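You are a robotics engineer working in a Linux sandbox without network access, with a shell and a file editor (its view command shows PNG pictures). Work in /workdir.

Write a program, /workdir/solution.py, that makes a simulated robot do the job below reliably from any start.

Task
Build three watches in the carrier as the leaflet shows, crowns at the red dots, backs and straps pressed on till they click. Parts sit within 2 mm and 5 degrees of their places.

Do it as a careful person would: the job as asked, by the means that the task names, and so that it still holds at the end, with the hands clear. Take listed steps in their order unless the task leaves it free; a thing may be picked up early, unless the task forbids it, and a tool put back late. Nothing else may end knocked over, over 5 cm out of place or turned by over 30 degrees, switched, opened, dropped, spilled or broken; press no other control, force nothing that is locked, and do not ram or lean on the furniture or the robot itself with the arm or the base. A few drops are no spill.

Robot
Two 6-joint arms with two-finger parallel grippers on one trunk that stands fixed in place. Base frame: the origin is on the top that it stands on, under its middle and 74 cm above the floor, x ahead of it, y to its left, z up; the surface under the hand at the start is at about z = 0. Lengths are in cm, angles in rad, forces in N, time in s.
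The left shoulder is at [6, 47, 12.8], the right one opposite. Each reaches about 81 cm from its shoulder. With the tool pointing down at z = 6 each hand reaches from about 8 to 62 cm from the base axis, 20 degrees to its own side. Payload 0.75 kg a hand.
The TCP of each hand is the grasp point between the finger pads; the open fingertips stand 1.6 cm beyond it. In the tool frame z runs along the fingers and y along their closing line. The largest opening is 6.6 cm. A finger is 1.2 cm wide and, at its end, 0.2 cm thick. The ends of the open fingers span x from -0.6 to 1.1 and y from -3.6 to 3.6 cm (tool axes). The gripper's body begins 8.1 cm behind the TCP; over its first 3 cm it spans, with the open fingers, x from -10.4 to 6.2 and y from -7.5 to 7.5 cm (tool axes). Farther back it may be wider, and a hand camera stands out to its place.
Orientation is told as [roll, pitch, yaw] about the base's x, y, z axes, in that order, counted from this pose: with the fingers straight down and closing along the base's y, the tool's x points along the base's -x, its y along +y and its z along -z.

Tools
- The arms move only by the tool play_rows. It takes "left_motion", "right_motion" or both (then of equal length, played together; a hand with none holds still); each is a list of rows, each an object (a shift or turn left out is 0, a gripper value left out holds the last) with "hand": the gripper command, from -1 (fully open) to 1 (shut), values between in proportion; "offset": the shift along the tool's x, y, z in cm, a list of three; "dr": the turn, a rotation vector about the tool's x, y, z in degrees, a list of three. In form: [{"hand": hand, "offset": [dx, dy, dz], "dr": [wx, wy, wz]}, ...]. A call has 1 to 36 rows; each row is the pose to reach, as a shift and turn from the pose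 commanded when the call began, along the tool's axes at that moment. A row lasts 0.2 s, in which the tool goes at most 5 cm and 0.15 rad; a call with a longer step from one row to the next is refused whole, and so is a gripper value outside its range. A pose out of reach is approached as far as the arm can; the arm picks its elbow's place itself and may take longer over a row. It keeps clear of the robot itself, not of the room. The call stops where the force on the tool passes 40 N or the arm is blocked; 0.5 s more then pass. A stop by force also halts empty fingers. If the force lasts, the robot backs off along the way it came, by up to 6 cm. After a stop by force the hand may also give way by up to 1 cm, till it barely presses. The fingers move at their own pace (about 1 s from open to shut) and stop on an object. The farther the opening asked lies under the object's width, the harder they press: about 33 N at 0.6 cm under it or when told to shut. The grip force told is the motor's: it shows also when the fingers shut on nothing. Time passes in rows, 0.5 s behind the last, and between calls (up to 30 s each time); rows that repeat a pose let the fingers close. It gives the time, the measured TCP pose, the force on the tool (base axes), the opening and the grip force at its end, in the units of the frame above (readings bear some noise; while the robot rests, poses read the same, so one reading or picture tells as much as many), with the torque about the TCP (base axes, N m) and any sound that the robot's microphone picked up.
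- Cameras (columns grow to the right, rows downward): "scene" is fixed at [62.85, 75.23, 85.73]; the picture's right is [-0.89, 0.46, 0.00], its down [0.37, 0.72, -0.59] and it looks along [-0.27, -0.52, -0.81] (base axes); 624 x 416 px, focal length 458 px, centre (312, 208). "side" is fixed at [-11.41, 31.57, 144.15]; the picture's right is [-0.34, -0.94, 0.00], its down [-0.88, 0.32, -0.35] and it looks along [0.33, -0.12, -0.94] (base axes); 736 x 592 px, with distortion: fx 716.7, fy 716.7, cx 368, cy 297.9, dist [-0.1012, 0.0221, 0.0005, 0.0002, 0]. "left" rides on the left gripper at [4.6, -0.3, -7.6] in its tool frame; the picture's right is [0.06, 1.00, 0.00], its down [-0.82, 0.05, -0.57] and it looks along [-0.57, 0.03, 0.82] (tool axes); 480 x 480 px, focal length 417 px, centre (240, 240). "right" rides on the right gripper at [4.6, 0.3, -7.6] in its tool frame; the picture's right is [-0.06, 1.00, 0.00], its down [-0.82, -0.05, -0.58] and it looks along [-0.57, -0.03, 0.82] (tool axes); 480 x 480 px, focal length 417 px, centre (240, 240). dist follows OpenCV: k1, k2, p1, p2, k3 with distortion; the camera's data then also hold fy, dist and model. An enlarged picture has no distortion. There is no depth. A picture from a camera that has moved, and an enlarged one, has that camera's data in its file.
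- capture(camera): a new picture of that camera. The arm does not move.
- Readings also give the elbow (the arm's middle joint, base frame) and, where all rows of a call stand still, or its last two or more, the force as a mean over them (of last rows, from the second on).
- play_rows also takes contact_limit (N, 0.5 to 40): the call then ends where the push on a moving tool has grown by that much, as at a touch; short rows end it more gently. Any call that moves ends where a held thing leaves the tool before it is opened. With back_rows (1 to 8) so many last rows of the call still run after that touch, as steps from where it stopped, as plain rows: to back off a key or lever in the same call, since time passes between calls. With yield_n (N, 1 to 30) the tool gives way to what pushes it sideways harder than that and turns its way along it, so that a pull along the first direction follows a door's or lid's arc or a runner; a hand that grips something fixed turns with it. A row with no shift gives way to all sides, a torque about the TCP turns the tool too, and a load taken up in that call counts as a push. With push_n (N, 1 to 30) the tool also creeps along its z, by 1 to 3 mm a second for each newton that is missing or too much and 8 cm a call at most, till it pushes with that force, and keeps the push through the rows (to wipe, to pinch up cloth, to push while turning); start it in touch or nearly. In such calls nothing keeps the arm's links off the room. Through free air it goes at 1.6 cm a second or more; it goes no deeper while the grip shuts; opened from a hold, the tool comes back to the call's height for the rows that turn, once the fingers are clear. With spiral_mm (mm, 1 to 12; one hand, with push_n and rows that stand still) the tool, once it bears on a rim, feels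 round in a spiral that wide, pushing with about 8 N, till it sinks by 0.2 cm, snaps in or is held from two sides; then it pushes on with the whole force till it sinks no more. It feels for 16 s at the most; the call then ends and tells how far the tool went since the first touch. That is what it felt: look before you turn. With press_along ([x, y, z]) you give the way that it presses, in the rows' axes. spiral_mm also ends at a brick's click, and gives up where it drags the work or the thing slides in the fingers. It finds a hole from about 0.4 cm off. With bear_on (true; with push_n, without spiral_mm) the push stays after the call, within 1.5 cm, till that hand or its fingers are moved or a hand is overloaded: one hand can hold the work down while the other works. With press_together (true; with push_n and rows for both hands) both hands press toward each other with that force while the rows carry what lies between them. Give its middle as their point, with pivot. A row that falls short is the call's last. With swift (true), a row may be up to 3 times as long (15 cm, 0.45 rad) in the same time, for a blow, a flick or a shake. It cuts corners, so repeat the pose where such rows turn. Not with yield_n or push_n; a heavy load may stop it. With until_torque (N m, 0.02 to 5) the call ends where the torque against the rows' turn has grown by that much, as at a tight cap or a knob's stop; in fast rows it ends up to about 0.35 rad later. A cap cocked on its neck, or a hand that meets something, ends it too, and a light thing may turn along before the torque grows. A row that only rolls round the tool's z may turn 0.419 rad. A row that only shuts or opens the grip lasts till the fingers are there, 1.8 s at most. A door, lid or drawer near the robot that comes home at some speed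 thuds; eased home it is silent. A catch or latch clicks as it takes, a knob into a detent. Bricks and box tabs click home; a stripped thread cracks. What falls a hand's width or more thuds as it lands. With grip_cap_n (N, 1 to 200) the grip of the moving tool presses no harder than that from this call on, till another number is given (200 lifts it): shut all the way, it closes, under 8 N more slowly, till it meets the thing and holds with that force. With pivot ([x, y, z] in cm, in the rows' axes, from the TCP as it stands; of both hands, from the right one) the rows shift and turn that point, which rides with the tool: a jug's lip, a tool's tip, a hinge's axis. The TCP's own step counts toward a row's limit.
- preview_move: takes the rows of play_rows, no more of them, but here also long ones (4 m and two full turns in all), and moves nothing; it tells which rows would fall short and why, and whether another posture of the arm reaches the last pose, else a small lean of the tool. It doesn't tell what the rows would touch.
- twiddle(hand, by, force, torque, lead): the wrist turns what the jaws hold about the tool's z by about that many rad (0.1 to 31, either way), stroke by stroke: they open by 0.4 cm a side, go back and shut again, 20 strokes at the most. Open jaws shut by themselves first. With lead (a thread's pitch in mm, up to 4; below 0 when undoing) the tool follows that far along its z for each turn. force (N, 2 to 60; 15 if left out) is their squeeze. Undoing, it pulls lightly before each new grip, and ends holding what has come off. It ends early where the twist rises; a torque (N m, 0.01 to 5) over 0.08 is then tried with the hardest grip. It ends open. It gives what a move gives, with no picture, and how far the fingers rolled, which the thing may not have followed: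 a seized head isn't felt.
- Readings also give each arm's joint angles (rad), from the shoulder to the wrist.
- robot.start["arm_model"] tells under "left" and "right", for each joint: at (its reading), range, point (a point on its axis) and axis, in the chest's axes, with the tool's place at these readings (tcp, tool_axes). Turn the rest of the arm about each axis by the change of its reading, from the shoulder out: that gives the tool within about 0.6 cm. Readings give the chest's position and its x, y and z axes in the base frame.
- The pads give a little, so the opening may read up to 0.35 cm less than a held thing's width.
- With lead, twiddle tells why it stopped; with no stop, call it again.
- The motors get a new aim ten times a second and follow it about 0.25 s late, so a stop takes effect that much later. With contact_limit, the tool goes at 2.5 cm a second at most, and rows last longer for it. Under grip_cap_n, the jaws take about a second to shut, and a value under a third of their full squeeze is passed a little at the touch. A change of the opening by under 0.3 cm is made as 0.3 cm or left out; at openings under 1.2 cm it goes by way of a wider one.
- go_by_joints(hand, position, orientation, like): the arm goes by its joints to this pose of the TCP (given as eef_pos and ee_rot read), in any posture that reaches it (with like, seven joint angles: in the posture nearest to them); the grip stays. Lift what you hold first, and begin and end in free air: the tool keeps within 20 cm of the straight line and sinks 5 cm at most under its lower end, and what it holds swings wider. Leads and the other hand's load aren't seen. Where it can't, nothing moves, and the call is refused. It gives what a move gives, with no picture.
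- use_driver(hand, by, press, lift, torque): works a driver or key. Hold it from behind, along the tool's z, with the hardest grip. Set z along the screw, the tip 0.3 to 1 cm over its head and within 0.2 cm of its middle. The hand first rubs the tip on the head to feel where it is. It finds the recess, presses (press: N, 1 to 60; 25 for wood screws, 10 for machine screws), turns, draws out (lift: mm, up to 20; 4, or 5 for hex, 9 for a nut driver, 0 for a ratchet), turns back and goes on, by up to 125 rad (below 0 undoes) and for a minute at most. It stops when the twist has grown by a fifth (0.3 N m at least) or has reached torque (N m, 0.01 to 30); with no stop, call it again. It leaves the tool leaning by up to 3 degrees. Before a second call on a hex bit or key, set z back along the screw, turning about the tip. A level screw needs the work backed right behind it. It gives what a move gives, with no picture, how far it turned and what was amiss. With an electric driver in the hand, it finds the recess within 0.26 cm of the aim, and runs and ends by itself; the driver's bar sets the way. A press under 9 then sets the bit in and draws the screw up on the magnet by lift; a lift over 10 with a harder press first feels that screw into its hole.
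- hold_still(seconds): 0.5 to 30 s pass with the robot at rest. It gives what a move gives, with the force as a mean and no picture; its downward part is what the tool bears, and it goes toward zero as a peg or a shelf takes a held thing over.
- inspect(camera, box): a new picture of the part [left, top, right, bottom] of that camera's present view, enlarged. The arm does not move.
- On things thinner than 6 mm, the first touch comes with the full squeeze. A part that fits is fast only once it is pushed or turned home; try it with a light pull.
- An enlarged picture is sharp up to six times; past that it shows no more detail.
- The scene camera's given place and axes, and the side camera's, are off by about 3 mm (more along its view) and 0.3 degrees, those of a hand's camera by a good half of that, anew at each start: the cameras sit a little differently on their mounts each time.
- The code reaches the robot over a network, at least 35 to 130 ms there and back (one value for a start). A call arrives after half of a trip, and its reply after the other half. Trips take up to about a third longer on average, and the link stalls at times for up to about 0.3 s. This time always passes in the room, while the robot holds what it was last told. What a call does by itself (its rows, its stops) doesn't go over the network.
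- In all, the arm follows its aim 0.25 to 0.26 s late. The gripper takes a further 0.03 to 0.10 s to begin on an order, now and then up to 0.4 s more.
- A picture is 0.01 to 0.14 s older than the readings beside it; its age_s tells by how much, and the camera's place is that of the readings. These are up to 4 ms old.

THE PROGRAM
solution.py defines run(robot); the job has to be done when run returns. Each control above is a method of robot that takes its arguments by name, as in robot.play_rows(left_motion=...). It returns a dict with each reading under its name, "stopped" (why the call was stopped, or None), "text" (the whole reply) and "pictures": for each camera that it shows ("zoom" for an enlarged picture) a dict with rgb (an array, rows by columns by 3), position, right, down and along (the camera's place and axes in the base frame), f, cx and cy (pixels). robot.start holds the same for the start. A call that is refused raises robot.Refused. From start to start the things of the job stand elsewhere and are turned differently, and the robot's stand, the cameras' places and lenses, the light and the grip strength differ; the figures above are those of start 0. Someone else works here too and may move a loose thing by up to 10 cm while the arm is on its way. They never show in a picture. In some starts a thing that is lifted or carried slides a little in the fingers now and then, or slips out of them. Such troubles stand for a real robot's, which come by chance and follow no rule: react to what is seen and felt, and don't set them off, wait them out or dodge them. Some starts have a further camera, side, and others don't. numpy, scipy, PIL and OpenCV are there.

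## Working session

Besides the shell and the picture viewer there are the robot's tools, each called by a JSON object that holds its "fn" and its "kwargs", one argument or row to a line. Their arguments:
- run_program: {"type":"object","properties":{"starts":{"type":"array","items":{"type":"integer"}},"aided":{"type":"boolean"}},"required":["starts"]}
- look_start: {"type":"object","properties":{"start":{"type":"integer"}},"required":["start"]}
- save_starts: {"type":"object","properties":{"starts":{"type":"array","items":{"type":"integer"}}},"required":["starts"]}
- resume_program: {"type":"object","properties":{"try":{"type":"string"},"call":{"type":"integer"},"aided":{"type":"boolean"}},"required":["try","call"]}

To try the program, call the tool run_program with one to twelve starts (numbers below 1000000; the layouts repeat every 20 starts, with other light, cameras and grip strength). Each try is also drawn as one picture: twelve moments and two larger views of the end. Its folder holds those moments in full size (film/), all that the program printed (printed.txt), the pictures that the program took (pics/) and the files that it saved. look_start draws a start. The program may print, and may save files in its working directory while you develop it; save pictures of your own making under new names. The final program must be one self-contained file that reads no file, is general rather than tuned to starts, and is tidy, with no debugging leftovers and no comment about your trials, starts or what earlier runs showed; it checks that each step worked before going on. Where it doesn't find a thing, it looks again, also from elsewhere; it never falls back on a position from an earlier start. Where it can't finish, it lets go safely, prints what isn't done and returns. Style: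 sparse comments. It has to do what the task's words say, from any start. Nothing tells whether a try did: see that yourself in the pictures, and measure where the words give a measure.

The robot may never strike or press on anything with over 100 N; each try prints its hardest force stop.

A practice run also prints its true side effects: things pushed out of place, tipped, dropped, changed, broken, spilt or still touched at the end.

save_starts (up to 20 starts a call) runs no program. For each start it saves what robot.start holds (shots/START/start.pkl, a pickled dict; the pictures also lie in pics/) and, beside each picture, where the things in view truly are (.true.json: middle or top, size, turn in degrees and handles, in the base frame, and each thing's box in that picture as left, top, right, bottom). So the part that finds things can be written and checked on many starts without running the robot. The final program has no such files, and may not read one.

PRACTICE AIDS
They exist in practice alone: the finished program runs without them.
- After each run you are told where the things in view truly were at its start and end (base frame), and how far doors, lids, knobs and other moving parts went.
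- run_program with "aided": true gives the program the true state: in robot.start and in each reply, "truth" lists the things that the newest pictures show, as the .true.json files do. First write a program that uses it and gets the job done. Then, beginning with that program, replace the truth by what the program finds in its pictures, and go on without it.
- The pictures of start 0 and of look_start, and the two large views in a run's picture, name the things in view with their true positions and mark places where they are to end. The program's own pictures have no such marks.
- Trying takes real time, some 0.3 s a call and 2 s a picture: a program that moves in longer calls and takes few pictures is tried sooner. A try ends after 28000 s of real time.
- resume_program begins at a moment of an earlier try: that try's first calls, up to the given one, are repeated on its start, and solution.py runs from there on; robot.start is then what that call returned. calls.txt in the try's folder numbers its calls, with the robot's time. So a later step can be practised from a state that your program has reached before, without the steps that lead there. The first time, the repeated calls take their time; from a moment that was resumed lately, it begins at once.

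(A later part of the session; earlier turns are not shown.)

```bash
cd /workdir && cat src/g_job.py
```

```text
# ---------------------------------------------------------------- the job

class Hold:
    """A way to grip a part: the fingertips' place and turn on it, and its width there.
    With a final hold the part can be seated or, if it lies upside down, turned over."""

    def __init__(self, point, yaw, width, cost=0.0, final=True, lean=0):
        self.hand, self.width, self.cost, self.final = leaning(upright(*point, np.radians(yaw)), lean), width, cost, final
        self.leans = (0, 6) if lean else (0, 6, -6, 12, -12, 18, -18)
        self.place = point, yaw % 180


def across(places, z, width, cost, final=False):
    return [Hold((0, y, z), yaw, width, cost + 0.1 * (yaw < 0), final) for y in places for yaw in (90, -90)]


def along(z, width, cost, final=False):
    return [Hold((0, 0, z), yaw, width, cost + 0.1 * (yaw == 0), final) for yaw in (180, 0)]


def strap_holds(*places):
    return [Hold((0, y, 0.25), yaw, 2.2, 0.7 * k + 2 * (yaw < 0), k < 2) for k, y in enumerate(places) for yaw in (90, -90)]


def under_holds(first, second, z, width, *places):
    return ([Hold((0, y, z + 0.17), yaw, width, lean=-28) for y, yaw in ((first, 90), (second, -90))]
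            + across({first, second, *places}, z, width, 0.0))


class Kind:
    """How a kind of part is handled. entry and release are heights over the seat; play is the leeway sideways."""

    def __init__(self, side, ground, z, base, seat, room, squeeze, entry, release, play, top, holds, under):
        self.side, self.ground, self.z = side, ground, z
        self.base, self.seat = base, pose(seat)
        self.room, self.squeeze, self.top, self.holds = room, squeeze, top, (holds, under)
        self.entry, self.release, self.play = entry, release, play


KINDS = {
    'case': Kind('left', 'mat', 0.0, None, (0, 0, 0.035), 1.0, 10, 0.36, (-0.1, 0.15), 0.15, (0, 0, 0.3),
                 [Hold((0, 0, 0.58), yaw, 4.6, yaw / 1800) for yaw in (0, 180)]
                 + across((-0.95, 0.95), 0.58, 3.9, 1.5, True) + across((-2.8, 2.8), 0.45, 2.98, 3.0),
                 under_holds(1.3, -1.3, 0.25, 3.9) + across((-2.8, 2.8), 0.45, 2.98, 1.5)),
    'board': Kind('left', 'tray', 1.3, 'case', (0, 0, 0.325), 0.45, 8, 0.75, (0.45, 0.78), 0.15, (0, -0.2, 0.12),
                  across((-0.35,), 0.12, 2.6, 0.0, True) + across((0.35, -1.05), 0.12, 2.6, 1.5, True) + along(0.12, 3.65, 2.0),
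                  under_holds(0, 0, 0.1, 3.18, -0.8, 0.7) + along(0.1, 3.86, 0.5)),
    'cell': Kind('left', 'tray', 1.3, 'board', (0, -0.35, 0.12), 0.9, 6, 0.3, (-0.1, 0.1), 0.07, (0, 0, 0.35),
                 across((0,), 0.18, 2.1, 0.0, True) + along(0.18, 2.5, 1.0) + across((-0.8, 0.8), 0.18, 2.1, 2.0),
                 under_holds(0.6, -0.6, 0.13, 2.1) + along(0.13, 2.5, 0.5)),
    'back': Kind('right', 'tray', 1.3, 'case', (0, 0, 0.78), 0.9, 8, 0.3, (0.0, 0.3), 0.12, (0, 0, 0.6),
                 along(0.12, 4.5, 0.0, True) + across((0,), 0.12, 3.8, 0.2, True) + across((-1.1, 1.1), 0.12, 3.8, 2.0),
                 under_holds(0, 0, 0.08, 3.8, -1.1, 1.1) + along(0.08, 4.5, 0.5)),
    'buckle': Kind('right', 'tray', 1.0, 'case', (0, -2.35, 0.325), 1.0, 10, 0.63, (0.08, 0.46), 0.15, (0, -0.35, 0.6),
                   strap_holds(-3.1, -4.3, -1.8, -5.6, -0.5), under_holds(-5.6, -2.5, 0.2, 2.2, -4, -0.5)),
    'holed': Kind('right', 'tray', 1.0, 'case', (0, 2.35, 0.325), 1.0, 10, 0.63, (0.08, 0.46), 0.15, (0, 0.35, 0.6),
                  strap_holds(1.8, 5.0, 3.4, 7.0, 0.5, 9.5), under_holds(3, 8.9, 0.1, 2.2, 6, 0.5)),
}
STRAPS = ('buckle', 'holed')
PRESSED = ('back', *STRAPS)
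INSIDE = ('board', 'cell')
ENLARGED = {'cell': ((0, 0, 0.4), 3.2)}
SPARE = {'case': (-8.6, 8.6), 'board': (-9.6, -6.5, 8.6), 'cell': (-10, -6.5, 8.6), 'back': (-9.4, -6.5, 8.6),
         'buckle': (-3.3, 14.5), 'holed': (-12.0, 2.8)}
VIEWS = {'left': [(34, 12, 0), (22, 28, 0), (30, 36, 0), (34, 48, 0), (46, 36, 0), (14, 12, -90), (22, 32, -150), (18, 24, 0),
                  (30, 48, 60), (42, 24, 0), (30, 8, 0), (14, 8, -90), (18, 24, 60)],
         'right': [(27, -24, 0), (28, -44, 0), (22, -33, 30), (36, -34, 0), (36, -50, 0), (24, -14, 0), (34, -16, 0),
                   (20, -48, 60), (20, -24, 60), (28, -60, -30), (29, -3, 0)]}
BODY = np.array([[x, k * y, -z] for k in (-1, 0, 1) for x, y, z in (
    (-10.6, 3, 10), (-10.6, 3, 16), (-6.5, 5, 10), (-2.5, 7.5, 10), (2.5, 7.5, 10), (6.5, 2.5, 10))])
LYING = [0.2, 0.2, 0.005, 0.002, 0.002, 0.05]
NESTED = [0.1, 0.1, 0.003, 0.001, 0.001, 0.02]
ALOFT = 5.5
PRESSES, ATTEMPTS, ROUNDS = 3, 16, 3


def fingertips(openings):
    """Points that the ends of the fingers take up at these openings, with a small margin."""
    return np.array([[x * (1 + 0.6 * up), k * (opening / 2 + thick * (0.22 + 0.4 * up)), 0.02 - up] for opening in openings
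                     for k in (-1, 1) for x in (-0.6, -0.2, 0.2, 0.6) for thick in (0, 1) for up in (0, 0.25, 0.6, 1.2)])


class Part:
    def __init__(self, name, lane, tint):
        self.name, self.kind, self.lane = name, KINDS[name], lane
        self.tint = tint if tints_of(name)[0] else None
        self.label = '%s of the %s watch' % (name + ' strap' * (name in STRAPS), tint)
        self.at = self.base = self.watch = self.inside = None
        self.trail, self.tried = [], []
        self.done = self.clicked = self.missed = self.closed = self.absent = False
        self.taken, self.touches, self.proud, self.losses = 0, 0, np.inf, 0
        self.lay(False)

    def looks(self, under):
        return ('watch' if self.closed else self.name) + ' under' * under

    def lay(self, under):
        """Note whether it lies upside down."""
        self.under, self.form = under, self.looks(under)
        self.shape, self.middle = shape_of(self.form, self.tint), bounds(self.form).mean(0)
        self.holds = self.kind.holds[under]

    @property
    def seat(self):
        if self.base is None:
            return pose((self.lane, 0, 0)) @ self.kind.seat
        return (self.base.seat if self.base.at is None else self.base.at) @ self.kind.seat

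    def on_plate(self, x=0.0, y=0.0):
        droop = {'buckle': 0.018, 'holed': -0.018}.get(self.form, 0)
        rise = {'board': 0.1, 'back': -0.1}.get(self.form, -3 * abs(droop))
        return pose((x, y, PLATE + rise), turn([droop, 0, 0]))

    def lose(self, *places):
        filled = self.form == 'case' and self.watch[1].done
        self.at, self.trail = self.seat if filled else None, [np.array(xy[:2]) for xy in places]
        self.done, self.losses = False, self.losses + 1

    def fault(self):
        """How far it is from its seat: sideways, in height, in tilt and in yaw."""
        off = inv(self.seat) @ self.at
        return norm(off[:2, 3]), off[2, 3], np.pi if self.under else tilt_of(off), abs(yaw_of(off))

    def seated(self):
        """Whether it lies in its seat, or on it if it has yet to be pressed."""
        side, height, tilt, yaw = self.fault()
        # A strap keeps the skew with which it clicks home.
        if self.name in STRAPS and abs(apply(inv(self.seat) @ self.at, self.middle)[0]) > 0.11 + 0.015 * self.taken:
            return False
        if self.name in PRESSED:
            return side < 0.22 and height < (0.24 if self.name == 'back' else 0.4) and tilt < 0.12 and yaw < 0.07
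        return side < 0.17 and height < 0.13 and tilt < 0.06 and yaw < 0.07

    def lies_level(self):
        """Whether its height is known, because it lies on the plate or on the floor of its seat."""
        return (self.seated() and self.name not in PRESSED) or (tilt_of(self.at) < 0.09 and self.at[2, 3] < PLATE + 0.3)

    def home(self):
        if self.name in PRESSED:
            return self.clicked
        if self.name == 'cell':
            # A cell fits tightly and may stand too little proud to show, so the fingertips feel its height.
            return self.caught() and self.fault()[0] < 0.3 and self.proud < 0.05 * self.touches
        return self.seated()

    def fix(self):
        """From now on it goes along with its case."""
        case = self.watch[0]
        if self.clicked:
            self.at, case.closed = self.seat, True
            case.lay(False)
        self.done, self.touches, self.inside = True, 0, inv(case.at) @ self.at

    def caught(self):
        """Whether it hangs on the rim of its seat."""
        side, height, tilt, yaw = self.fault()
        most = {'case': 0.6, 'cell': 0.5}.get(self.name, 0.3)
        return side < most and height < self.kind.entry + 0.1 and tilt < 0.3 and yaw < 0.15


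class Job:
    def __init__(self, robot):
        self.sounds = Counter()
        self.arms = {side: Arm(robot, side, self.sounds) for side in ('left', 'right')}
        self.parts, self.shots, self.gone, self.losses, self.vain = [], [], [], [], []
        self.carrier = self.shape = None
        self.popped = 0
        self.fresh = {side: list(views) for side, views in VIEWS.items()}

    def other(self, arm):
        return self.arms['right' if arm.side == 'left' else 'left']

    # ------------------------------------------------------------ moving about

    def hazard(self, arm, hand):
        """How far the gripper's body would come into the room of the leaflet, the pole or the arm's own foot."""
        x, y, z = apply(hand, BODY).T
        depth = [6 - np.hypot(x, y), 11 - norm(np.c_[x, y] - arm.chain.shoulder[:2], axis=1)]
        if self.carrier is not None:
            depth.append(np.minimum(x - self.carrier[0, 3] - 21.5 - 0.55 * z, 36 - np.abs(y)) / 3)
        return 2 * max(0, np.max(depth))

    def strain(self, arm, hand, rise=3.0):
        """How awkward a hand pose is for an arm."""
        q = arm.joints_for(hand) if arm.span(hand) < 67 else None
        if q is None or (rise and arm.joints_for(lifted(hand, rise)) is None):
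            return np.inf
        return (5 * max(0, 1.25 - q[2]) ** 2 + 12 * max(0, 0.9 - q[2]) + 4 * max(0, abs(q[5]) - 2.7)
                + self.hazard(arm, hand))

    def park(self, arm):
        if not arm.parked:
            self.go(arm, upright(26, 42 * arm.sign, 20), alone=False)
            arm.parked = True

    def clearance(self, arm, goal):
        """The least height over a place at which what the hand holds passes over the trays and the watches."""
        corners = np.vstack([apply(hand @ arm.grasp, arm.held.shape.corners()) - hand[:3, 3] for hand in (arm.hand, goal)])
        margin = 0.8 + 0.06 * norm(corners, axis=1).max() + max(0.2, -corners[:, 2].min())
        carrier = arm.carrier(goal)
        tall = carrier[2, 3] + (1.5 if any(p.name == 'back' and p.at is not None for p in self.parts) else 1.1)

        def floor(xy):
            outside = np.abs(apply(inv(carrier), corners + [*xy, 0])[:, :2]) - [10.5, 12]
            return margin + np.interp(norm(np.maximum(outside, 0), axis=1).min(), [2, 5], [tall, 1.9])

        return floor

    def go(self, arm, goal, opening=None, height=ALOFT, alone=True):
        if alone:
            self.park(self.other(arm))
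        floor = self.clearance(arm, goal) if arm.held else lambda xy: height
        if self.carrier is not None and (norm(apart(arm.hand, goal)[:3]) > 12 or norm(apart(arm.hand, goal)[3:]) > 0.6):
            # Beside the leaflet the hand comes and goes without turning.
            for T in (arm.hand, goal):
                if T[0, 3] > self.carrier[0, 3] + 18:
                    xy = self.carrier[0, 3] + 11, T[1, 3] + 3 * arm.sign
                    via = pose((*xy, max(T[2, 3], floor(xy))), T[:3, :3])
                    if arm.joints_for(via) is not None:
                        arm.travel(via, floor, opening)
        arm.travel(goal, floor, opening)

    def view(self, arm, x, y, heading, height, sides=(0,)):
        """The best hand pose from which, shifted to these sides, to look at a place, or None."""
        options = []
        for swing in np.radians([0, 30, -30, 60, -60, 90, -90, 135, -135, 180]):
            for lean in (0, 12, -12):
                hand = leaning(upright(0, 0, height, heading + swing), lean)
                eye, ray = (hand @ inv(arm.mount))[:3, 3], hand[:3, :3] @ [-0.45, 0, 1]
                hand[:2, 3] = (x, y) - (eye + ray * (1.2 - eye[2]) / ray[2])[:2]
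                strain = max(self.strain(arm, hand @ pose((0, side, 0)), 0) for side in sides)
                options.append((strain + 0.8 * abs(swing) + lean / 30, hand))
            if min(cost for cost, _ in options) < 0.8 * abs(swing) + 0.3:
                break
        cost, hand = min(options, key=lambda option: option[0])
        return hand if cost < 8 else None

    def shoot(self, arm, x, y, heading, height=23.0):
        hand = self.view(arm, x, y, heading, height)
        if hand is None:
            return None
        self.go(arm, hand, OPEN)
        pic = arm.look()
        pic.found, pic.arm = {}, arm
        self.shots.append(pic)
        return pic

    # ------------------------------------------------------------ the carrier

    def find_carrier(self):
        plain = shape_of('carrier', ('other',) * 3)
        labels = [[], [], []]
        for arm in (self.arms['right'], self.arms['left']):
            places = [(30, 3 * arm.sign), (30, 14 * arm.sign), (22, 5 * arm.sign), (38, 5 * arm.sign), (30, -6 * arm.sign)]
            if self.carrier is not None:
                places.insert(0, apply(self.carrier, (-4 * arm.sign, 0, 0))[:2])
            for x, y in places:
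                pic = self.shoot(arm, x, y, 0.0, 19.0)
                nests = detect(pic, 'nest', 'plate', 1.4, -np.pi / 2) if pic else []
                fits = [fit(pic, plain, inv(pic.eye) @ T @ pose((-lane, 0, 0)), [1, 1, 1, 0.06, 0.06, 0.06], pic.blocked,
                            reach=16) for _, T, _ in nests[:2] for lane in LANES]
                best = best_of(fits)
                if best.share > 0.7:
                    self.carrier = arm.learn(pic, best.M)
                    arm.note_carrier(self.carrier)
                    for seen, lane in zip(labels, LANES):
                        like = Likeness(pic, [(shape_of('nest', 'pink'), best.M @ pose((lane, 0, 0)))] + pic.blocked)
                        if like.shown > 0.5 and 'pink' in like.colours:
                            seen.append((like.rosy['pink'], like.colours['pink'].sum() / like.colours['gold'].sum()))
                    if arm.side == 'right' or all(labels):
                        break
        if not (all(labels) and all(arm.carriers for arm in self.arms.values())):
            raise Trouble('the carrier was not found')
        rosy, light = np.array([np.max(seen, 0) for seen in labels]).T
        pink = rosy.argmax()
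        black = min((k for k in range(3) if k != pink), key=lambda k: light[k])
        self.prepare(tuple('pink' if k == pink else 'black' if k == black else 'white' for k in range(3)))

    def prepare(self, tints):
        self.tints, self.shape = tints, shape_of('carrier', tints)
        watches = [[Part(name, lane, tint) for name in KINDS] for lane, tint in zip(LANES, tints)]
< truncated lines 284-755 >
...m, goal(carrier, 1.2, 1.0))
        arm.settle(goal(carrier, 1.2, -0.7), 0.3, 0.1)
        x, _, z = (inv(carrier) @ arm.hand)[:3, 3]
        length = z - PLATE + 1
        for y, z in ((0.6 * length, z), (length + 1.2, PLATE + 1.0)):
            arm.step(carrier @ pose((x, FAR_EDGE - y, z), hand[:3, :3]), False)
        arm.fingers(arm.opening + 1)
        arm.held = None
        part.lay(False)
        part.lose(apply(carrier, (x, FAR_EDGE - 1.2 - np.ptp(bounds(part.form)[:, 1]) / 2, 0)))
        arm.step(arm.hand @ pose((0, 0, -2.5)), False)

    def put(self, arm, spot):
        """Set the held part into its seat, or onto a spare place of the carrier."""
        part, kind = arm.held, arm.held.kind
        first, width = arm.grasp, arm.opening
        # A strap comes down well off the case, which would tip if the strap touched its rim, and then slides in.
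        gap = 0.3 * np.sign(part.middle[1]) * (part.name in STRAPS and spot is None)

        def goal(height, off=gap):
            at = part.seat @ pose((0, off, 0)) if spot is None else spot
            return self.on_carrier(arm, lifted(at, height) @ inv(arm.grasp))

        def observe(rough=False):
            self.sight(arm, rough, rough or spot is None)
            slid = step_of(arm.grasp @ inv(first))
            if spot is None and (abs(slid[0]) > 0.6 or abs(slid[4]) > 0.2):
                raise Trouble('the %s has slid in the fingers' % part.label)

        self.go(arm, goal(2.0))
        observe(True)
        for attempt in range(4):
            if spot is None:
                entry, (low, high), across, play = kind.entry, kind.release, 0.08, kind.play
                if part.name == 'cell':
                    # The fingertips come to rest on the board's frame.
                    low, high = np.add(kind.release, max(0.1, 0.33 - inv(arm.grasp)[2, 3]))
            else:
                entry, (low, high), across, play = 0.8, (-0.2, 0.3), 0.25, 0.35
            aim = (low + high) / 2
            self.servo(arm, observe, lambda: goal(entry + 0.25), across, -0.2, 0.25)
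            if gap:
                arm.step(goal(aim), False)
            low, high = low - aim, high + 0.05 * attempt - aim
            if self.servo(arm, observe, lambda: goal(aim, 0), play, low, high, 3, False, 0.04 * attempt) or self.sounds['snap']:
                break
        else:
            raise Trouble('the %s did not go down into its place' % part.label)
        at = inv(arm.carrier()) @ arm.hand @ arm.grasp
        inside = spot is None and part.name in INSIDE
        arm.fingers(width + (0.32 if inside else 0.8))
        if inside and part.name == 'board':
            # The open fingers would lift the case; they close again over the board, which has dropped into it.
            arm.fingers(width - 0.4)
            if arm.opening > width - 0.15:
                arm.fingers(0)
                raise Trouble('the %s did not drop into the case' % part.label)
        elif inside and arm.squeeze > 3:
            arm.fingers(arm.opening + 0.3)
        at[2, 3] = (part.seat if spot is None else spot)[2, 3] + 0.12 * (spot is None and part.name in PRESSED)
        part.at, arm.held = at, None
        arm.step(lifted(arm.hand, 1.5), False)
        self.inspect(arm, part, 4.0 if part.name == 'holed' else 1.0)

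    def inspect(self, arm, part, back=1.0, rough=False):
        """Look at a part that was let go, from that far back; if it does not show, from elsewhere."""
        here, at = arm.hand, part.at
        for shift, rise in ((-back, 2.0), (1.5 if back > 0 else -2.5, 4.5)):
            hand = flat(*here[:2, 3], here[2, 3] + rise, heading_of(here)) @ pose((shift, 0, 0))
            hand[:3, :3] = here[:3, :3]
            self.go(arm, hand if arm.joints_for(hand) is not None else here, OPEN, 0)
            pic = self.sight(arm, rough)
            if part.base:
                self.shift_watch(arm, pic, part.watch[0])
            if part.name == 'cell' and part.taken + part.losses > 1 and part.fault()[0] < 1.5:
                self.check_board(arm, pic, part.base)
            if ((not rough and self.measure(arm, pic, part, [0.2, 0.2, 0.2, 0.05, 0.05, 0.05]))
                    or self.measure(arm, pic, part, [0.5, 0.5, 0.4, 0.2, 0.2, 0.2], 40)):
                break
        else:
            part.lose(apply(self.on_carrier(arm, at), part.middle))
            raise Trouble('the %s is not where it was let go' % part.label)
        self.level_off(arm, pic, part)

    def handiest(self, hands):
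        """The arm and the pose, out of hand poses on the carrier with their costs, that are the least trouble."""
        options = [(cost + self.strain(arm, self.on_carrier(arm, hand)) + arm.parked
                    + 0.2 * abs(wrap(heading_of(self.carrier @ hand) - heading_of(arm.hand))), arm, hand)
                   for arm in self.arms.values() for hand, cost in hands]
        return min(options, key=lambda option: option[0])[1:]

    def look_along(self, part):
        """Look at a strap and its watch from the side, where a gap between them shows."""
        arm, hand = self.handiest([
            (leaning(flat(part.lane, 5 * np.sign(part.middle[1]), 0, yaw) @ upright(-back, 0, 7 - back / 4), lean), back / 3)
            for yaw in (0, np.pi) for back, lean in ((0, 0), (2, 0), (3.5, 12), (6, 12), (7, 24))])
        self.go(arm, self.on_carrier(arm, hand), OPEN)
        pic = self.sight(arm, True)
        self.shift_watch(arm, pic, part.watch[0])
        at = part.at = part.seat
        if part.clicked and not self.popped:
            return
        doubt = [0.3, 0.3, 0.08, 0.03, 0.02, 0.05]
        shown = self.measure(arm, pic, part, doubt, 0, 0.8) or self.measure(arm, pic, part, doubt, 15)
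        if part.clicked and not (shown and part.fault()[0] < 0.35):
            part.done = part.clicked = False
            self.popped -= 1
        if not shown:
            part.lose(apply(self.on_carrier(arm, at), part.middle))

    def touch(self, part, spot, opening, point, forces, **manner):
        """Bring the fingertips down to spot on the carrier and press at a point of it; gives the arm."""
        turns = (0, np.pi) if opening else np.pi / 2 * np.array([1, -1, 2, 0])
        arm, hand = self.handiest([(spot @ leaning(upright(0, 0, 0, yaw), lean) @ pose((-0.45 * np.sign(lean), 0, 0)),
                                    (lean / 9) ** 2) for yaw in turns for lean in (0, 6, -6, 12, -12)])

        def goal(height):
            return lifted(self.on_carrier(arm, hand), height)

        self.go(arm, goal(2.5), opening, 4.5)
        self.sight(arm, True)
        if not self.servo(arm, lambda: self.sight(arm), lambda: goal(0.6), 0.1, -0.2, 0.25, spare=0.1):
            raise Trouble('the hand did not come to rest over the %s' % part.label)
        part.touches += 1
        arm.step(goal(0.1), False)
        arm.press(apply(inv(hand) @ spot, point), forces, **manner)
        self.free(arm)
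        if part.name == 'cell':
            self.sight(arm)
            part.proud = (inv(arm.carrier() @ part.seat) @ arm.hand @ inv(hand) @ spot)[2, 3] - part.kind.top[2]
        arm.step(goal(1.5), False)
        part.at = flat(*part.at[:2, 3], part.seat[2, 3], yaw_of(part.at))
        return arm

    def nudge(self, part):
        """Rub a part, with all that lies in it, down off the rim of its seat."""
        forces = (4, 9 + 4 * part.touches) if part.name == 'cell' else (4,)
        top = part if part.base else [p for p in part.watch[:4] if p is part or p.at is not None and p.caught()][-1]
        spot = flat(*apply(top.at, top.kind.top), yaw_of(top.seat))
        way = self.carrier[:3, :3] @ (part.seat - part.at)[:3, 3] * [1, 1, 0]
        stuck = part.name == 'cell' and part.touches and norm(way) > 0.12
        drag = way + 0.25 * unit(way) if stuck else way * (norm(way) > 0.2)
        self.inspect(self.touch(part, spot, 0, (0, 0, 0), forces, sway=3.0, drag=drag), part)

    def press(self, part):
        """Press a back home with the shut fingers, or a strap with one finger while the other holds the watch down."""
        forces = (4, 8, 12, 16, 20, 23, 26, 29, 32, 35)
        if part.name == 'back':
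            self.inspect(self.touch(part, part.seat @ pose(part.kind.top), 0, (0, 0, 0), forces), part)
        else:
            end, roll = np.sign(part.middle[1]), 0.064 + 0.015 * min(part.touches, 2)
            spot = part.seat @ pose((0, -1.9 * end, 0.6 + 2.3 * roll), turn([-roll * end, 0, 0]))
            self.touch(part, spot, 4.57, (0, 1.73 * end, 0), forces, pinch=True)
            self.tally(part)
            self.look_along(part)

    def tally(self, part):
        """Book what was heard: the first click is that of the part, and any further one makes up for a pop."""
        clicks, pops = self.sounds.pop('snap', 0), self.sounds.pop('pop', 0)
        if clicks and part.name in PRESSED and not part.clicked:
            part.clicked, clicks = True, clicks - 1
        self.popped = max(0, self.popped + pops - clicks)

    def refasten(self, watch):
        """Press the straps of a watch in turn until the one that has popped off clicks again or shows."""
        for part in 2 * watch[:3:-1]:
            if self.popped and part.clicked:
                self.attempt(self.press, part)
                self.tally(part)
        self.popped = 0

    def free(self, arm):
        """Get the hand back into free air after a stop."""
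        if arm.sent is None:
            for _ in range(4):
                if arm.hand[2, 3] > 4.5:
                    break
                arm.send([np.r_[arm.hand[2, :3] * k, 0, 0, 0] for k in (0.7, 1.4, 2.1, 2.1)])
            arm.anchor()

    def recover(self, blind=False):
        """Lift the hands clear after a fault, and lay down what one still holds."""
        for arm in self.arms.values():
            part, place = arm.held, arm.hand[:2, 3]
            if part:
                for _ in range(4):
                    before = arm.opening
                    arm.fingers(0)
                    if arm.opening > before - 0.03:
                        break
                if arm.opening < 0.1:
                    arm.held, start = None, part.trail[0]
                    part.lose(place + unit(start - place) * min(4, norm(start - place)), (start + place) / 2, start)
            self.free(arm)
            if arm.hand[2, 3] < 4:
                arm.step(lifted(arm.hand, 1.5), False)
            if arm.held:
                spot = min(self.spare_places(part), key=lambda T: self.strain(arm, self.on_carrier(arm, T) @ inv(arm.grasp))
                           + 0.01 * norm(self.on_carrier(arm, T)[:2, 3] - place))
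                if not blind and abs(arm.opening - arm.width) < 0.3:
                    return self.put(arm, spot)
                goal = self.on_carrier(arm, spot) @ inv(arm.grasp)
                goal = goal if self.strain(arm, goal) < 8 else upright(*place, 3.2, heading_of(arm.hand))
                self.go(arm, lifted(goal, 1.5))
                arm.settle(lifted(goal, 0.5), 0.5, 0.25)
                arm.fingers(arm.opening + 1)
                arm.held = None
                part.lose(arm.hand[:, 3])
                arm.step(lifted(arm.hand, 1.5), False)

    def move(self, part, T, aside):
        """Take a part, from T or else from its place on the carrier, to its seat or a step toward it.
        What is laid aside will be looked at anew, and so will what was under it."""
        def where(arm):
            return self.on_carrier(arm, part.at) if T is None else T

        plan = self.plan(part, where, aside)
        if plan is None:
            part.lose(apply(where(self.arms['left']), part.middle))
            raise Trouble('the %s is out of reach' % part.label)
        arm, hold, grip, spot = plan
        self.pick(arm, part, hold, grip, where(arm))
        if part.under and spot is None:
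            return self.turn_over(arm)
        self.put(arm, spot)
        if aside:
            part.lose(apply(where(arm), part.middle))
            if part.name == 'back':
                part.watch[2].done, part.watch[2].proud = False, np.inf

    def advance(self, part):
        """Take the next step toward getting a part home."""
        T = self.find(part) if part.at is None and not part.clicked else None
        if T is None and part.home():
            part.fix()
        elif T is None and part.seated() and part.name in PRESSED and part.touches < PRESSES:
            if part.touches == 1:
                self.nudge(part.watch[0])
            self.press(part)
        elif T is None and part.caught() and part.name not in STRAPS and part.touches < PRESSES:
            self.nudge(part)
        else:
            # A case cannot be set back under a loose strap, nor a board under the cell.
            for p in {'case': part.watch[4:], 'board': part.watch[2:3]}.get(part.name, ()):
                if p.at is not None and not p.clicked and norm(apart(p.at, part.seat @ p.kind.seat)[:2]) < 2:
                    return self.move(p, None, True)
            self.move(part, T, part.name in PRESSED and part.touches >= PRESSES)

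    def attempt(self, step, *args):
        """Take a step, and after any trouble get the hands free; says whether the step worked."""
        actions = [lambda: step(*args), self.recover] + [lambda: self.recover(True)] * 2
        for action in actions:
            try:
                action()
                return action is actions[0]
            except Exception as trouble:
                print(trouble)
        return False

    def install(self, last):
        """Work on a part, and first on any part before it that has come undone."""
        parts = last.watch[:last.watch.index(last) + 1]
        for _ in range(ATTEMPTS):
            part = next((p for p in parts if not p.done), None)
            if part is None or part.missed:
                return
            self.attempt(self.advance, part)
            self.tally(part)
            self.refasten(part.watch)

    def build(self):
        for _ in range(ROUNDS):
            if not (self.parts or self.attempt(self.find_carrier)):
                continue
            for part in self.parts:
                part.missed = False
                if not part.done and all(p.done for p in part.watch[:part.watch.index(part)]):
                    self.install(part)
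            for part in self.parts[::-1]:
                if part.name in STRAPS and part.done:
                    self.attempt(self.look_along, part)
                    self.tally(part)
                    self.refasten(part.watch)
            if all(p.done for p in self.parts):
                return

    def finish(self):
        self.attempt(self.recover)
        for arm in 2 * list(self.arms.values()):
            self.attempt(self.park, arm)
        undone = [p.label for p in self.parts if not p.done] if self.parts else ['everything']
        print('not done: ' + ', '.join(undone) if undone else 'the three watches are built')
```

```bash
cd /workdir && sed -n 283,530p src/g_job.py
```

```text
        watches = [[Part(name, lane, tint) for name in KINDS] for lane, tint in zip(LANES, tints)]
        for watch in watches:
            for part in watch:
                part.watch, part.base = watch, next((p for p in watch if p.name == part.kind.base), None)
        # Pink goes first, since in a glare it may pass for white.
        self.parts = list(chain(*zip(*sorted(watches, key=lambda watch: watch[0].tint != 'pink'))))

    def lying(self, but):
        """The shapes and poses of the parts on the carrier."""
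        return [(p.shape, p.watch[0].at @ p.inside if p.done else p.at) for p in self.parts
                if p is not but and (p.watch[0] if p.done else p).at is not None]

    def scene(self, arm, pic, M, but=None):
        """All that a picture shows, with the carrier at M."""
        things = [(shape, M @ at) for shape, at in self.lying(but)]
        if arm.held not in (None, but):
            things.append((arm.held.shape, arm.mount @ arm.grasp))
        return things + [(self.shape, M)] * (but is not self) + pic.blocked

    def carrier_in(self, arm, pic):
        """Fit the carrier in a picture that was taken after a long move."""
        M, fits = inv(pic.eye) @ arm.carrier(), []
        for x, y, slide in ((0, 0, 30), (0, 0, 60), (0.8, 0, 15), (-0.8, 0, 15), (0, 0.8, 15), (0, -0.8, 15)):
            start = M @ pose((x, y, 0))
            fits.append(fit(pic, self.shape, start, [1, 1, 1, 0.06, 0.06, 0.06], self.scene(arm, pic, start, self), 'mat',
                            slide, 16))
            if best_of(fits).share > 0.6:
                break
        return best_of(fits)

    def sight(self, arm, rough=False, needed=True):
        """Look at the carrier and at what the hand holds; gives the picture, with the carrier's pose in it."""
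        pic = arm.look()
        pic.M = inv(pic.eye) @ arm.carrier()
        M = self.carrier_in(arm, pic).M if rough else pic.M
        if arm.held:
            self.check_grasp(arm, pic, self.scene(arm, pic, M, arm.held))
        f = fit(pic, self.shape, M, [1, 1, 1, 0.03, 0.03, 0.03], self.scene(arm, pic, M, self), slide=8, reach=5.5)
        if f.share > 0.4 and f.count * f.share > 25:
            arm.note_carrier(arm.learn(pic, f.M))
            pic.M = f.M
        elif needed:
            raise Trouble('the carrier is not where it was')
        return pic

    def locate(self, arm, pic, part, M, doubt, others, ground, slide):
        """Fit a part that is expected at M in the picture, or within slide px of that."""
        reach = 5.5 if slide < 12 else 11
        if part.name in ENLARGED:
            middle, size = ENLARGED[part.name]
            at = apply(M, middle)
            zoom = arm.enlarge(pic, at, size + 2 * slide * at[2] / pic.f)
            pic, slide, reach = zoom, slide * zoom.f / pic.f, 1.5 * reach
        f = fit(pic, part.shape, M, doubt, others, ground, slide, reach)
        slip = miscount(pic, [(part.shape, f.M)] + others) if part.form == 'holed' else 0
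        if slip:
            f = fit(pic, part.shape, f.M @ pose((0, slip, 0)), doubt, others, ground, 0, 5.5)
        return f

    def check_grasp(self, arm, pic, others):
        """Fit the held part, which can only slide and turn between the pads."""
        part = arm.held

        def attempt(pitch, loose, slide):
            grasp = pose(R=turn([0, pitch, 0])) @ arm.grasp
            R, p = inv(grasp)[:3, :3], inv(grasp)[:3, 3]
            spread = np.block([[R, np.cross(p, R.T).T], [np.zeros((3, 3)), R]])
            spread *= [0.1 * loose, 0.03, 0.1 * loose, 0.008 * loose, 0.02 * loose, 0.008]
            return self.locate(arm, pic, part, arm.mount @ grasp, spread @ spread.T, others, 'plate', slide)

        if arm.opening < arm.width - 0.4:
            raise Trouble('the %s has slipped from the fingers' % part.label)
        best = attempt(0, 1, 0)
        if best.share < 0.75:
            rival = best_of(attempt(pitch, 5, 30) for pitch in (0, 0.12, -0.12, 0.3, -0.3, 0.55, -0.55))
            if rival.count * rival.share > 1.3 * best.count * best.share:
                best = rival
        if best.share < 0.4:
            raise Trouble('the %s is not in the fingers as it was' % part.label)
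        arm.grasp = inv(arm.mount) @ best.M

    def measure(self, arm, pic, part, doubt, slide=8, least=0.5):
        """Fit a part that lies on the carrier; says whether it showed."""
        f = self.locate(arm, pic, part, pic.M @ part.at, doubt, self.scene(arm, pic, pic.M, part), 'plate', slide)
        part.absent = f.total > 40 and f.share < 0.3
        if f.share < least or f.count < 26:
            return False
        part.at = inv(pic.M) @ f.M
        for p in part.watch[1:] if part.name == 'case' else ():
            p.at = part.at @ p.inside if p.done else p.at
        return True

    def level_off(self, arm, pic, part):
        """Measure a part better where its height is known."""
        def lowered(z):
            eye = inv(pic.M)[:3, 3]
            ray = part.at[:3, 3] - eye
            return eye + ray * (z - eye[2]) / ray[2]

        # Between the lugs a strap rests at a known height, and that of a cell has been felt.
        proud = 0.18 if part.name in STRAPS else part.proud
        if part.fault()[0] < 0.45 and 0.1 < proud < 0.4:
            part.at = pose(lowered(part.seat[2, 3] + proud), part.at[:3, :3])
        elif part.lies_level():
            rest = pose((0, 0, part.seat[2, 3])) if part.seated() else part.on_plate()
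            part.at = flat(*lowered(rest[2, 3])[:2], 0, yaw_of(part.at)) @ rest
            self.measure(arm, pic, part, LYING)

    def shift_watch(self, arm, pic, case):
        """A case has some play in its nest; it may be pushed up onto the rim, or be knocked out."""
        if case.at is None:
            return
        if not self.measure(arm, pic, case, NESTED):
            if self.measure(arm, pic, case, [0.4, 0.4, 0.15, 0.05, 0.05, 0.1], 25, 0.7):
                self.level_off(arm, pic, case)
            elif case.closed and case.absent:
                case.lose(self.on_carrier(arm, case.at)[:, 3])
        if case.done and (case.fault()[0] > 0.2 or case.fault()[1] > 0.13):
            case.done, case.touches = False, 0

    def check_board(self, arm, pic, board):
        """A cell that is taken out again may bring the board with it."""
        at = board.at
        if board.done and not self.measure(arm, pic, board, NESTED) and board.absent:
            board.lose(self.on_carrier(arm, at)[:, 3])
        else:
            board.at = at

    # ------------------------------------------------------------ finding a part

    def unknown(self, pic, part, T):
        """Whether a pose is no picture on the leaflet, no part already known and none that was taken away since."""
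        age = self.shots.index(pic) if pic in self.shots else len(self.shots)
        printed = part.name != 'case' and T[0, 3] > self.carrier[0, 3] + 21 and abs(T[1, 3]) < 40
        gone = any(name == part.name and when > age and norm(T[:2, 3] - xy) < 3 for name, xy, when in self.gone)
        known = any(p.name == part.name and p.at is not None and norm(apart(self.on_carrier(pic.arm, p.at), T)[:2]) < 1.2
                    for p in self.parts)
        return not (printed or gone or known)

    def sightings(self, pic, part):
        """Where a picture shows such a part as it was laid out."""
        if part.name not in pic.found:
            heading = None if part.name == 'case' else yaw_of(self.carrier)
            pic.found[part.name] = detect(pic, part.name, part.kind.ground, part.kind.z, heading)
        return [flat(*T[:3, 3], yaw_of(T)) for tint, T, _ in pic.found[part.name]
                if tint == part.tint and self.unknown(pic, part, T)]

    def laid_out(self, part):
        """Where such a part was seen before, or is seen in new pictures."""
        side = part.kind.side
        for pic in self.shots[::-1]:
            if pic.arm.side == side:
                yield from self.sightings(pic, part)
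        while self.fresh[side]:
            x, y, heading = self.fresh[side].pop(0)
            pic = self.shoot(self.arms[side], x, y, np.radians(heading))
            if pic:
                yield from self.sightings(pic, part)

    def confirm(self, part, guess):
        """The pose of a part that was laid out, seen from close by, or None."""
        plan = self.plan(part, lambda arm: guess)
        self.gone.append((part.name, guess[:2, 3], len(self.shots)))
        pic = plan and self.shoot(plan[0], *apply(guess, part.middle)[:2], heading_of(guess @ plan[2]),
                                  15.0 if part.name == 'holed' else 13.0)
        seen = [T for T in (self.sightings(pic, part) if pic else ()) if part.tint or norm(apart(T, guess)[:2]) < 4]
        return min(seen, key=lambda T: norm(apart(T, guess)[:2]), default=None)

    def register(self, arm, pic):
        """If the newest picture shows the carrier, all that lies on it is known there."""
        f = self.carrier_in(arm, pic)
        pic.arm, pic.M, pic.known = arm, f.M, []
        if f.share > 0.6 and f.count > 100:
            arm.note_carrier(arm.learn(pic, f.M))
            pic.known = self.scene(arm, pic, f.M)
        return pic

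    def stray(self, pic, part, T):
        """Whether a pose may be that of a dropped part, and not of one that still waits in its place."""
        waiting = [W for old in self.shots if part.taken and part.name in old.found for W in self.sightings(old, part)]
        return self.unknown(pic, part, T) and all(norm(apart(W, T)[:2]) > 1.5 for W in waiting)

    def dropped(self, pic, part, xy, reach):
        """Where the newest picture may show the part, lying anyhow within reach of xy, and whether upside down."""
        self.register(pic.arm, pic)
        found = [(merit - 0.25 * under, under, T) for under in (False, True)[:2 - (part.name in STRAPS)]
                 for merit, T in strays(pic, part.looks(under), part.tint, xy, reach)]
        return [(under, T) for merit, under, T in sorted(found, key=lambda s: -s[0]) if merit > 0.85 and self.stray(pic, part, T)]

    def search(self, part, places):
        """Look round places where a part was lost, from three sides."""
        for k, heading in enumerate(np.radians([0, 70, -70]) + 0.5 * np.sin(2.4 * (part.losses - 1))):
            for xy in places:
                arm = min(self.arms.values(), key=lambda arm: norm(xy - arm.chain.shoulder[:2]))
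                pic = self.shoot(arm, *xy, heading, 18.0 - 2 * k)
                if pic:
                    yield from self.dropped(pic, part, xy, 11)[:2]
                    seat = self.on_carrier(arm, part.seat)
                    if part.taken and norm(apply(seat, part.middle)[:2] - xy) < 8:
                        yield False, seat

    def sweep(self, part):
        """Look everywhere."""
        views = [(arm, x, y, np.radians(h)) for arm in self.arms.values() for x, y, h in VIEWS[arm.side]]
        for arm, x, y, heading in sorted(views, key=lambda view: view[0].side != part.kind.side):
            pic = self.shoot(arm, x, y, heading + 0.25, 20.0)
            if pic:
                yield from self.dropped(pic, part, (x, y), 13)[:1]

    def examine(self, arm, part, guess, heading):
        """Settle how a dropped part lies, from two pictures taken close by; gives its pose and the last picture."""
        middle = apply(guess, part.middle)[:2]
        hand = self.view(arm, *middle, heading, 8.0, (-2.5, 2.5))
        if hand is None:
            return None, None
        pics = []
        for side in (-2.5, 2.5):
            self.go(arm, hand @ pose((0, side, 0)), OPEN)
            pics.append(self.register(arm, arm.look()))
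        first, pic = pics
        first.eye = pic.eye @ (pic.M @ inv(first.M) if first.known and pic.known else inv(pic.told) @ first.told)
        options = [(1.15, part.under, None)]
        for under in (False, True)[:2 - (part.name in STRAPS)]:
            form = part.looks(under)
            starts = [T for p in pics for _, T in strays(p, form, part.tint, middle, 3)[:2]] + [guess] * (under == part.under)
            for start in starts + [T @ flat(yaw=np.pi) for T in starts if form == 'watch']:
                merit, T = fit_pair(pics, form, part.tint, start)
                if merit and self.stray(pic, part, T):
                    options.append((merit, under, T))
        _, under, T = max(options, key=lambda option: option[0])
        part.lay(under)
        return T, pic

    def check_side(self, arm, part, T):
        """Settle which side of a strap is up: on its underside, the block at its end stands proud of the band."""
        end = np.sign(part.middle[1])
        out = (T[:3, 3] - arm.chain.shoulder)[:2]
        heading = yaw_of(T) + np.pi * (T[:2, 0] @ out < 0)
        pic = self.shoot(arm, *apply(T, (0, 1.5 * end, 0))[:2], heading, 6.0)
        if pic is None:
            return T
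        M = fit(pic, part.shape, inv(pic.eye) @ T, [1, 1, 0.5, 0.02, 0.02, 0.04], pic.blocked, 'plate', 30, 11).M
        zoom = arm.enlarge(pic, apply(M, (0, 0.9 * end, 0.4)), 4.0)
        rise = pose((0, 0, 0.285 if part.name == 'holed' else 0.11))
        upper, under = (fit(zoom, shape_of(form, part.tint), start, [0.1, 0.1, 0.1, 0.01, 0.03, 0.02], pic.blocked, 'plate', 12, 11)
                        for form, start in ((part.name, M), (part.name + ' under', M @ rise)))
        part.lay(bool(under.share > upper.share + 0.03))
        return T @ rise if part.under else T
```

```bash
cd /workdir && sed -n 530,757p src/g_job.py
```

```text
        return T @ rise if part.under else T

    def retrieve(self, part, guesses):
        """The pose of a dropped part at the first of the guesses that proves right, and the picture that shows it."""
        for under, guess in guesses:
            part.lay(under)
            middle = apply(guess, part.middle)[:2]
            if sum(norm(middle - xy) < 1.2 for xy in self.vain) < 2:
                plan = self.plan(part, lambda arm: guess)
                T, pic = self.examine(plan[0], part, guess, heading_of(guess @ plan[2])) if plan else (None, None)
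                if T is not None:
                    return T, pic
                self.vain.append(middle)
        return None, None

    def find(self, part):
        """The pose of a part, checked from close by; None if it lies on the carrier, where its place is noted."""
        self.vain = []
        T, pic = self.retrieve(part, self.search(part, part.trail))
        if T is None and part.taken:
            self.losses.append((part.name, part.tint, part.trail[0]))
        for guess in self.laid_out(part) if T is None and not part.taken else ():
            part.lay(False)
            part.trail, T = [], self.confirm(part, guess)
            if T is None:
                part.lose(apply(guess, part.middle))
                T, pic = self.retrieve(part, self.search(part, part.trail))
            if T is not None:
                break
        if T is None:
            places = [xy for *sort, xy in self.losses if sort == [part.name, part.tint]]
            T, pic = self.retrieve(part, chain(self.search(part, places), self.sweep(part)))
        if T is None:
            part.missed = True
            raise Trouble('the %s was not found' % part.label)
        self.gone.append((part.name, T[:2, 3], len(self.shots)))
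        if part.form == 'back' and abs(wrap(yaw_of(T) - yaw_of(self.carrier))) > np.pi / 2:
            T = T @ flat(yaw=np.pi)
        if pic is None:
            return T
        arm, carrier = pic.arm, pic.arm.carrier()
        part.trail = [apply(T, part.middle)[:2]]
        if part.name in STRAPS:
            T = self.check_side(arm, part, T)
        x, y, _ = apply(inv(carrier) @ T, part.middle)
        if not pic.known or abs(x) > 12.5 or abs(y - 1.2) > 13.6:
            return T
        part.at = inv(carrier) @ T
        if part.fault()[0] < 0.4 and not part.under:
            grip = self.plan(part, lambda arm: self.on_carrier(arm, part.at))
            arm, grip = (grip[0], grip[2]) if grip else (arm, part.holds[0].hand)
            self.go(arm, lifted(self.on_carrier(arm, part.at) @ grip, 2.0), OPEN)
            self.inspect(arm, part, rough=True)
        return None

    # ------------------------------------------------------------ planning

    def on_carrier(self, arm, at):
        return arm.carrier(self.carrier @ at) @ at

    def spare_places(self, part):
        taken = [apply(p.at, p.middle) for p in self.parts if p.at is not None and not p.done and p is not part]
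        spots = [part.on_plate(x, y) for x in (-4, 4) for y in SPARE[part.name]]
        return [T for T in spots if all(norm(apply(T, part.middle) - at) > 7 for at in taken)] or spots

    def room(self, part, hold, at):
        """How much wider than a part at that place the fingers can come down beside it; 0 if something is in their way."""
        things = [(self.shape, np.eye(4))] + self.lying(part)
        most = min(0.9 if part.under else part.kind.room, (1.0, 0.5, 0.32)[len(part.tried) % 3])
        bottom = apply(at, part.shape.corners())[:, 2].min()
        for room in (most, 0.5, 0.32):
            points = apply(lifted(at @ hold.hand, 0.06), fingertips((hold.width + 0.1, hold.width + room + 0.1)))
            points[:, 2] = np.maximum(points[:, 2], bottom + 0.15)
            if room <= most and not any(shape.holds(apply(inv(T), points)).any() for shape, T in things):
                return room
        return 0

    def best_grip(self, arm, holds, poses):
        best = np.inf, None, None
        for hold, price in holds:
            for lean in hold.leans:
                grip, cost = leaning(hold.hand, lean), price + (lean / 19) ** 2
                for T in poses:
                    if cost < best[0]:
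                        cost += self.strain(arm, T @ grip)
                if cost < best[0]:
                    best = cost, hold, grip
        return best

    def brink(self, arm):
        """The cost and the hand pose, over the carrier's far edge, with which an arm can turn a part over."""
        hands = [leaning(upright(x, FAR_EDGE + 1, PLATE + 2, np.pi / 2), 40) for x in (-4, 4)]
        return min(((self.strain(arm, self.on_carrier(arm, hand)), hand) for hand in hands), key=lambda pair: pair[0])

    def last_move(self, arm, part, holds, T):
        """The cost, hold and grip with which an arm takes a part from T to its seat, or turns it over."""
        poses = [T] if part.under else [T, self.on_carrier(arm, part.seat)]
        cost, hold, grip = self.best_grip(arm, [pair for pair in holds if pair[0].final], poses)
        return cost + (self.brink(arm)[0] if part.under else 0), hold, grip

    def plan(self, part, where, aside=False):
        """The arm, hold and grip for a part that lies at where(arm), and the spare place, if it needs to go there first."""
        arm = self.arms[part.kind.side]
        T = where(arm)
        at = inv(arm.carrier(T)) @ T if part.at is None else part.at
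        holds = [(hold, hold.cost + 2.5 * part.tried.count(hold.place) + 8 * (self.room(part, hold, at) == 0)
                  + 8 * abs((T @ hold.hand)[2, 1])) for hold in part.holds]
        holds.sort(key=lambda pair: pair[1])
        options = [(np.inf,) * 5]
        # A part that lies aslant is gripped roughly, so it is first laid flat.
        if tilt_of(T) < 0.15 and not aside:
            options += [(*self.last_move(arm, part, holds, where(arm)), arm, None) for arm in self.arms.values()]
        if min(option[0] for option in options) > 1.2:
            usual = [(hold, hold.cost) for hold in part.holds]
            holds = [pair for pair in holds if not (part.under and pair[0].final)]
            for spot in self.spare_places(part):
                more = min(self.last_move(arm, part, usual, self.on_carrier(arm, spot))[0] for arm in self.arms.values())
                more += 4 if part.at is not None and part.lies_level() else 1.2
                for arm in self.arms.values() if more < min(option[0] for option in options) else ():
                    cost, hold, grip = self.best_grip(arm, holds, [where(arm), self.on_carrier(arm, spot)])
                    options.append((cost + more, hold, grip, arm, spot))
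        cost, hold, grip, arm, spot = min(options, key=lambda option: option[0])
        return (arm, hold, grip, spot) if cost < 40 else None

    # ------------------------------------------------------------ handling

    def servo(self, arm, observe, goal, across, low, high, tries=4, learn=True, spare=0.0):
        """Move until a look shows the hand at goal(): within across sideways (at the last try spare more), and between
        low and high over it."""
        sink = 0
        for left in range(tries)[::-1]:
            arm.settle(lifted(goal(), -sink), across * 0.7, min(-low, high) * 0.7, 3 if learn else 1, learn)
            observe()
            point = arm.grasp if arm.held else np.eye(4)
            miss = apart(goal() @ point, arm.hand @ point)
            if (norm(miss[:2]) < across + spare * (left == 0) and low < miss[2] < high and abs(miss[5]) < 0.025
                    and norm(miss[3:5]) < 0.05):
                return True
            if not learn and miss[2] > high:
                sink = min(0.25, sink + 0.7 * miss[2])
        return False

    def pick(self, arm, part, hold, grip, T):
        """Take a part that lies about at T."""
        kind, where = part.kind, [T]
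        room = self.room(part, hold, inv(arm.carrier(T)) @ T if part.at is None else part.at) or 0.32
        strayed = bool(part.trail) if part.at is None else not part.lies_level()

        def fail(how):
            if part.name in INSIDE and part.at is not None and part.fault()[0] < 1.5:
                self.withdraw(arm)
            part.lose(apply(where[0], part.middle))
            raise Trouble(how % part.label)

        def observe(rough=False):
            if part.at is not None:
                pic = self.sight(arm, rough, False)
                doubt = [0.2, 0.2, 0.03, 0.01, 0.01, 0.05] if strayed else LYING
                if not self.measure(arm, pic, part, doubt, 15 if rough else 8):
                    fail('the %s is not where it was put')
                where[0] = arm.carrier() @ part.at
                return
            pic = arm.look()
            tilt = 0.04 if rough else 0.015
            f = max((self.locate(arm, pic, part, inv(pic.eye) @ where[0], [1, 1, 1, tilt, tilt, 0.1], pic.blocked, ground,
                                 35 if rough else 10) for ground in (('mat', 'tray') if strayed else (kind.ground,))),
                    key=lambda f: f.share)
            if f.share < 0.5:
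                fail('the %s is not where it was seen')
            where[0] = pic.eye @ f.M if strayed else arm.learn(pic, f.M)

        def goal(height):
            return where[0] @ lifted(grip, height)

        part.trail = [apply(T, part.middle)[:2]]
        clear = bounds(part.form)[1, 2] - grip[2, 3] + 0.35 + 0.5 * abs(hold.hand[2, 0])
        sink = min(0.4, 0.12 * (1 + len(part.tried))) if strayed else 0.08 * (part.form == 'board')
        part.tried.append(hold.place)
        self.go(arm, goal(3.0), min(OPEN, hold.width + 2.5))
        observe(True)
        arm.fingers(hold.width + room)
        close = min(0.15, room / 4)
        if not self.servo(arm, observe, lambda: goal(clear), close, -0.25, 0.4, spare=0.05):
            raise Trouble('the hand did not come to rest over the %s' % part.label)
        if part.form == 'board' and hold.final:
            # The ledge that the fingertips land on is narrow, so they first centre the board by its frame.
            self.servo(arm, observe, lambda: goal(0.16), close + 0.12, -0.3, 0.1, 2, False)
            arm.fingers(hold.width + room - 0.32)
        self.servo(arm, observe, lambda: goal(-sink), close + 0.12, -0.15, 0.1 + 0.08 * (sink > 0), 3, False)
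        grasp = inv(arm.hand) @ where[0]
        if inv(grasp)[2, 3] - grip[2, 3] > 0.25:
            fail('the fingers did not get down round the %s')
        arm.fingers(0, grip_cap_n=kind.squeeze)
        if abs(arm.opening - hold.width + 0.05) > 0.25:
            arm.fingers(max(hold.width, arm.opening) + room)
            fail('the fingers missed the %s')
        square = np.zeros(6)
        square[1] = -(grasp @ grip)[1, 3]
        square[[3, 5]] = -turn_of(grasp @ grip)[[0, 2]]
        arm.held, arm.grasp, arm.width = part, step_pose(square) @ grasp, arm.opening
        part.at, part.tried, part.touches, part.proud, part.clicked = None, [], 0, np.inf, False
        part.taken += 1
        arm.step(lifted(arm.hand, 1.5), False)

    def withdraw(self, arm):
        """Work the fingers out of a case, which they would carry off if they still pressed on its walls."""
        for _ in range(4):
            arm.step(lifted(arm.hand, 0.3), False)
            arm.fingers(max(1.3, arm.opening - 0.7))
            if arm.squeeze < 3:
                return
            arm.fingers(arm.opening + 0.32)

    def turn_over(self, arm):
        """Draw the hanging end of the held part over the carrier's far edge, which swings it right side up."""
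        part, hand = arm.held, self.brink(arm)[1]

        def goal(carrier, y, z):
            corners = apply(hand @ arm.grasp, part.shape.corners())
            return carrier @ pose((0, FAR_EDGE + y - corners[:, 1].min(), PLATE + z - corners[:, 2].min())) @ hand

        known = arm.levels, arm.carriers
        self.go(arm, goal(arm.carrier(self.carrier @ hand), -9, 3.0))
        self.sight(arm, True)
        carrier, (arm.levels, arm.carriers) = arm.carrier(), known
        self.go(arm, goal(carrier, 1.2, 1.0))
        arm.settle(goal(carrier, 1.2, -0.7), 0.3, 0.1)
        x, _, z = (inv(carrier) @ arm.hand)[:3, 3]
```

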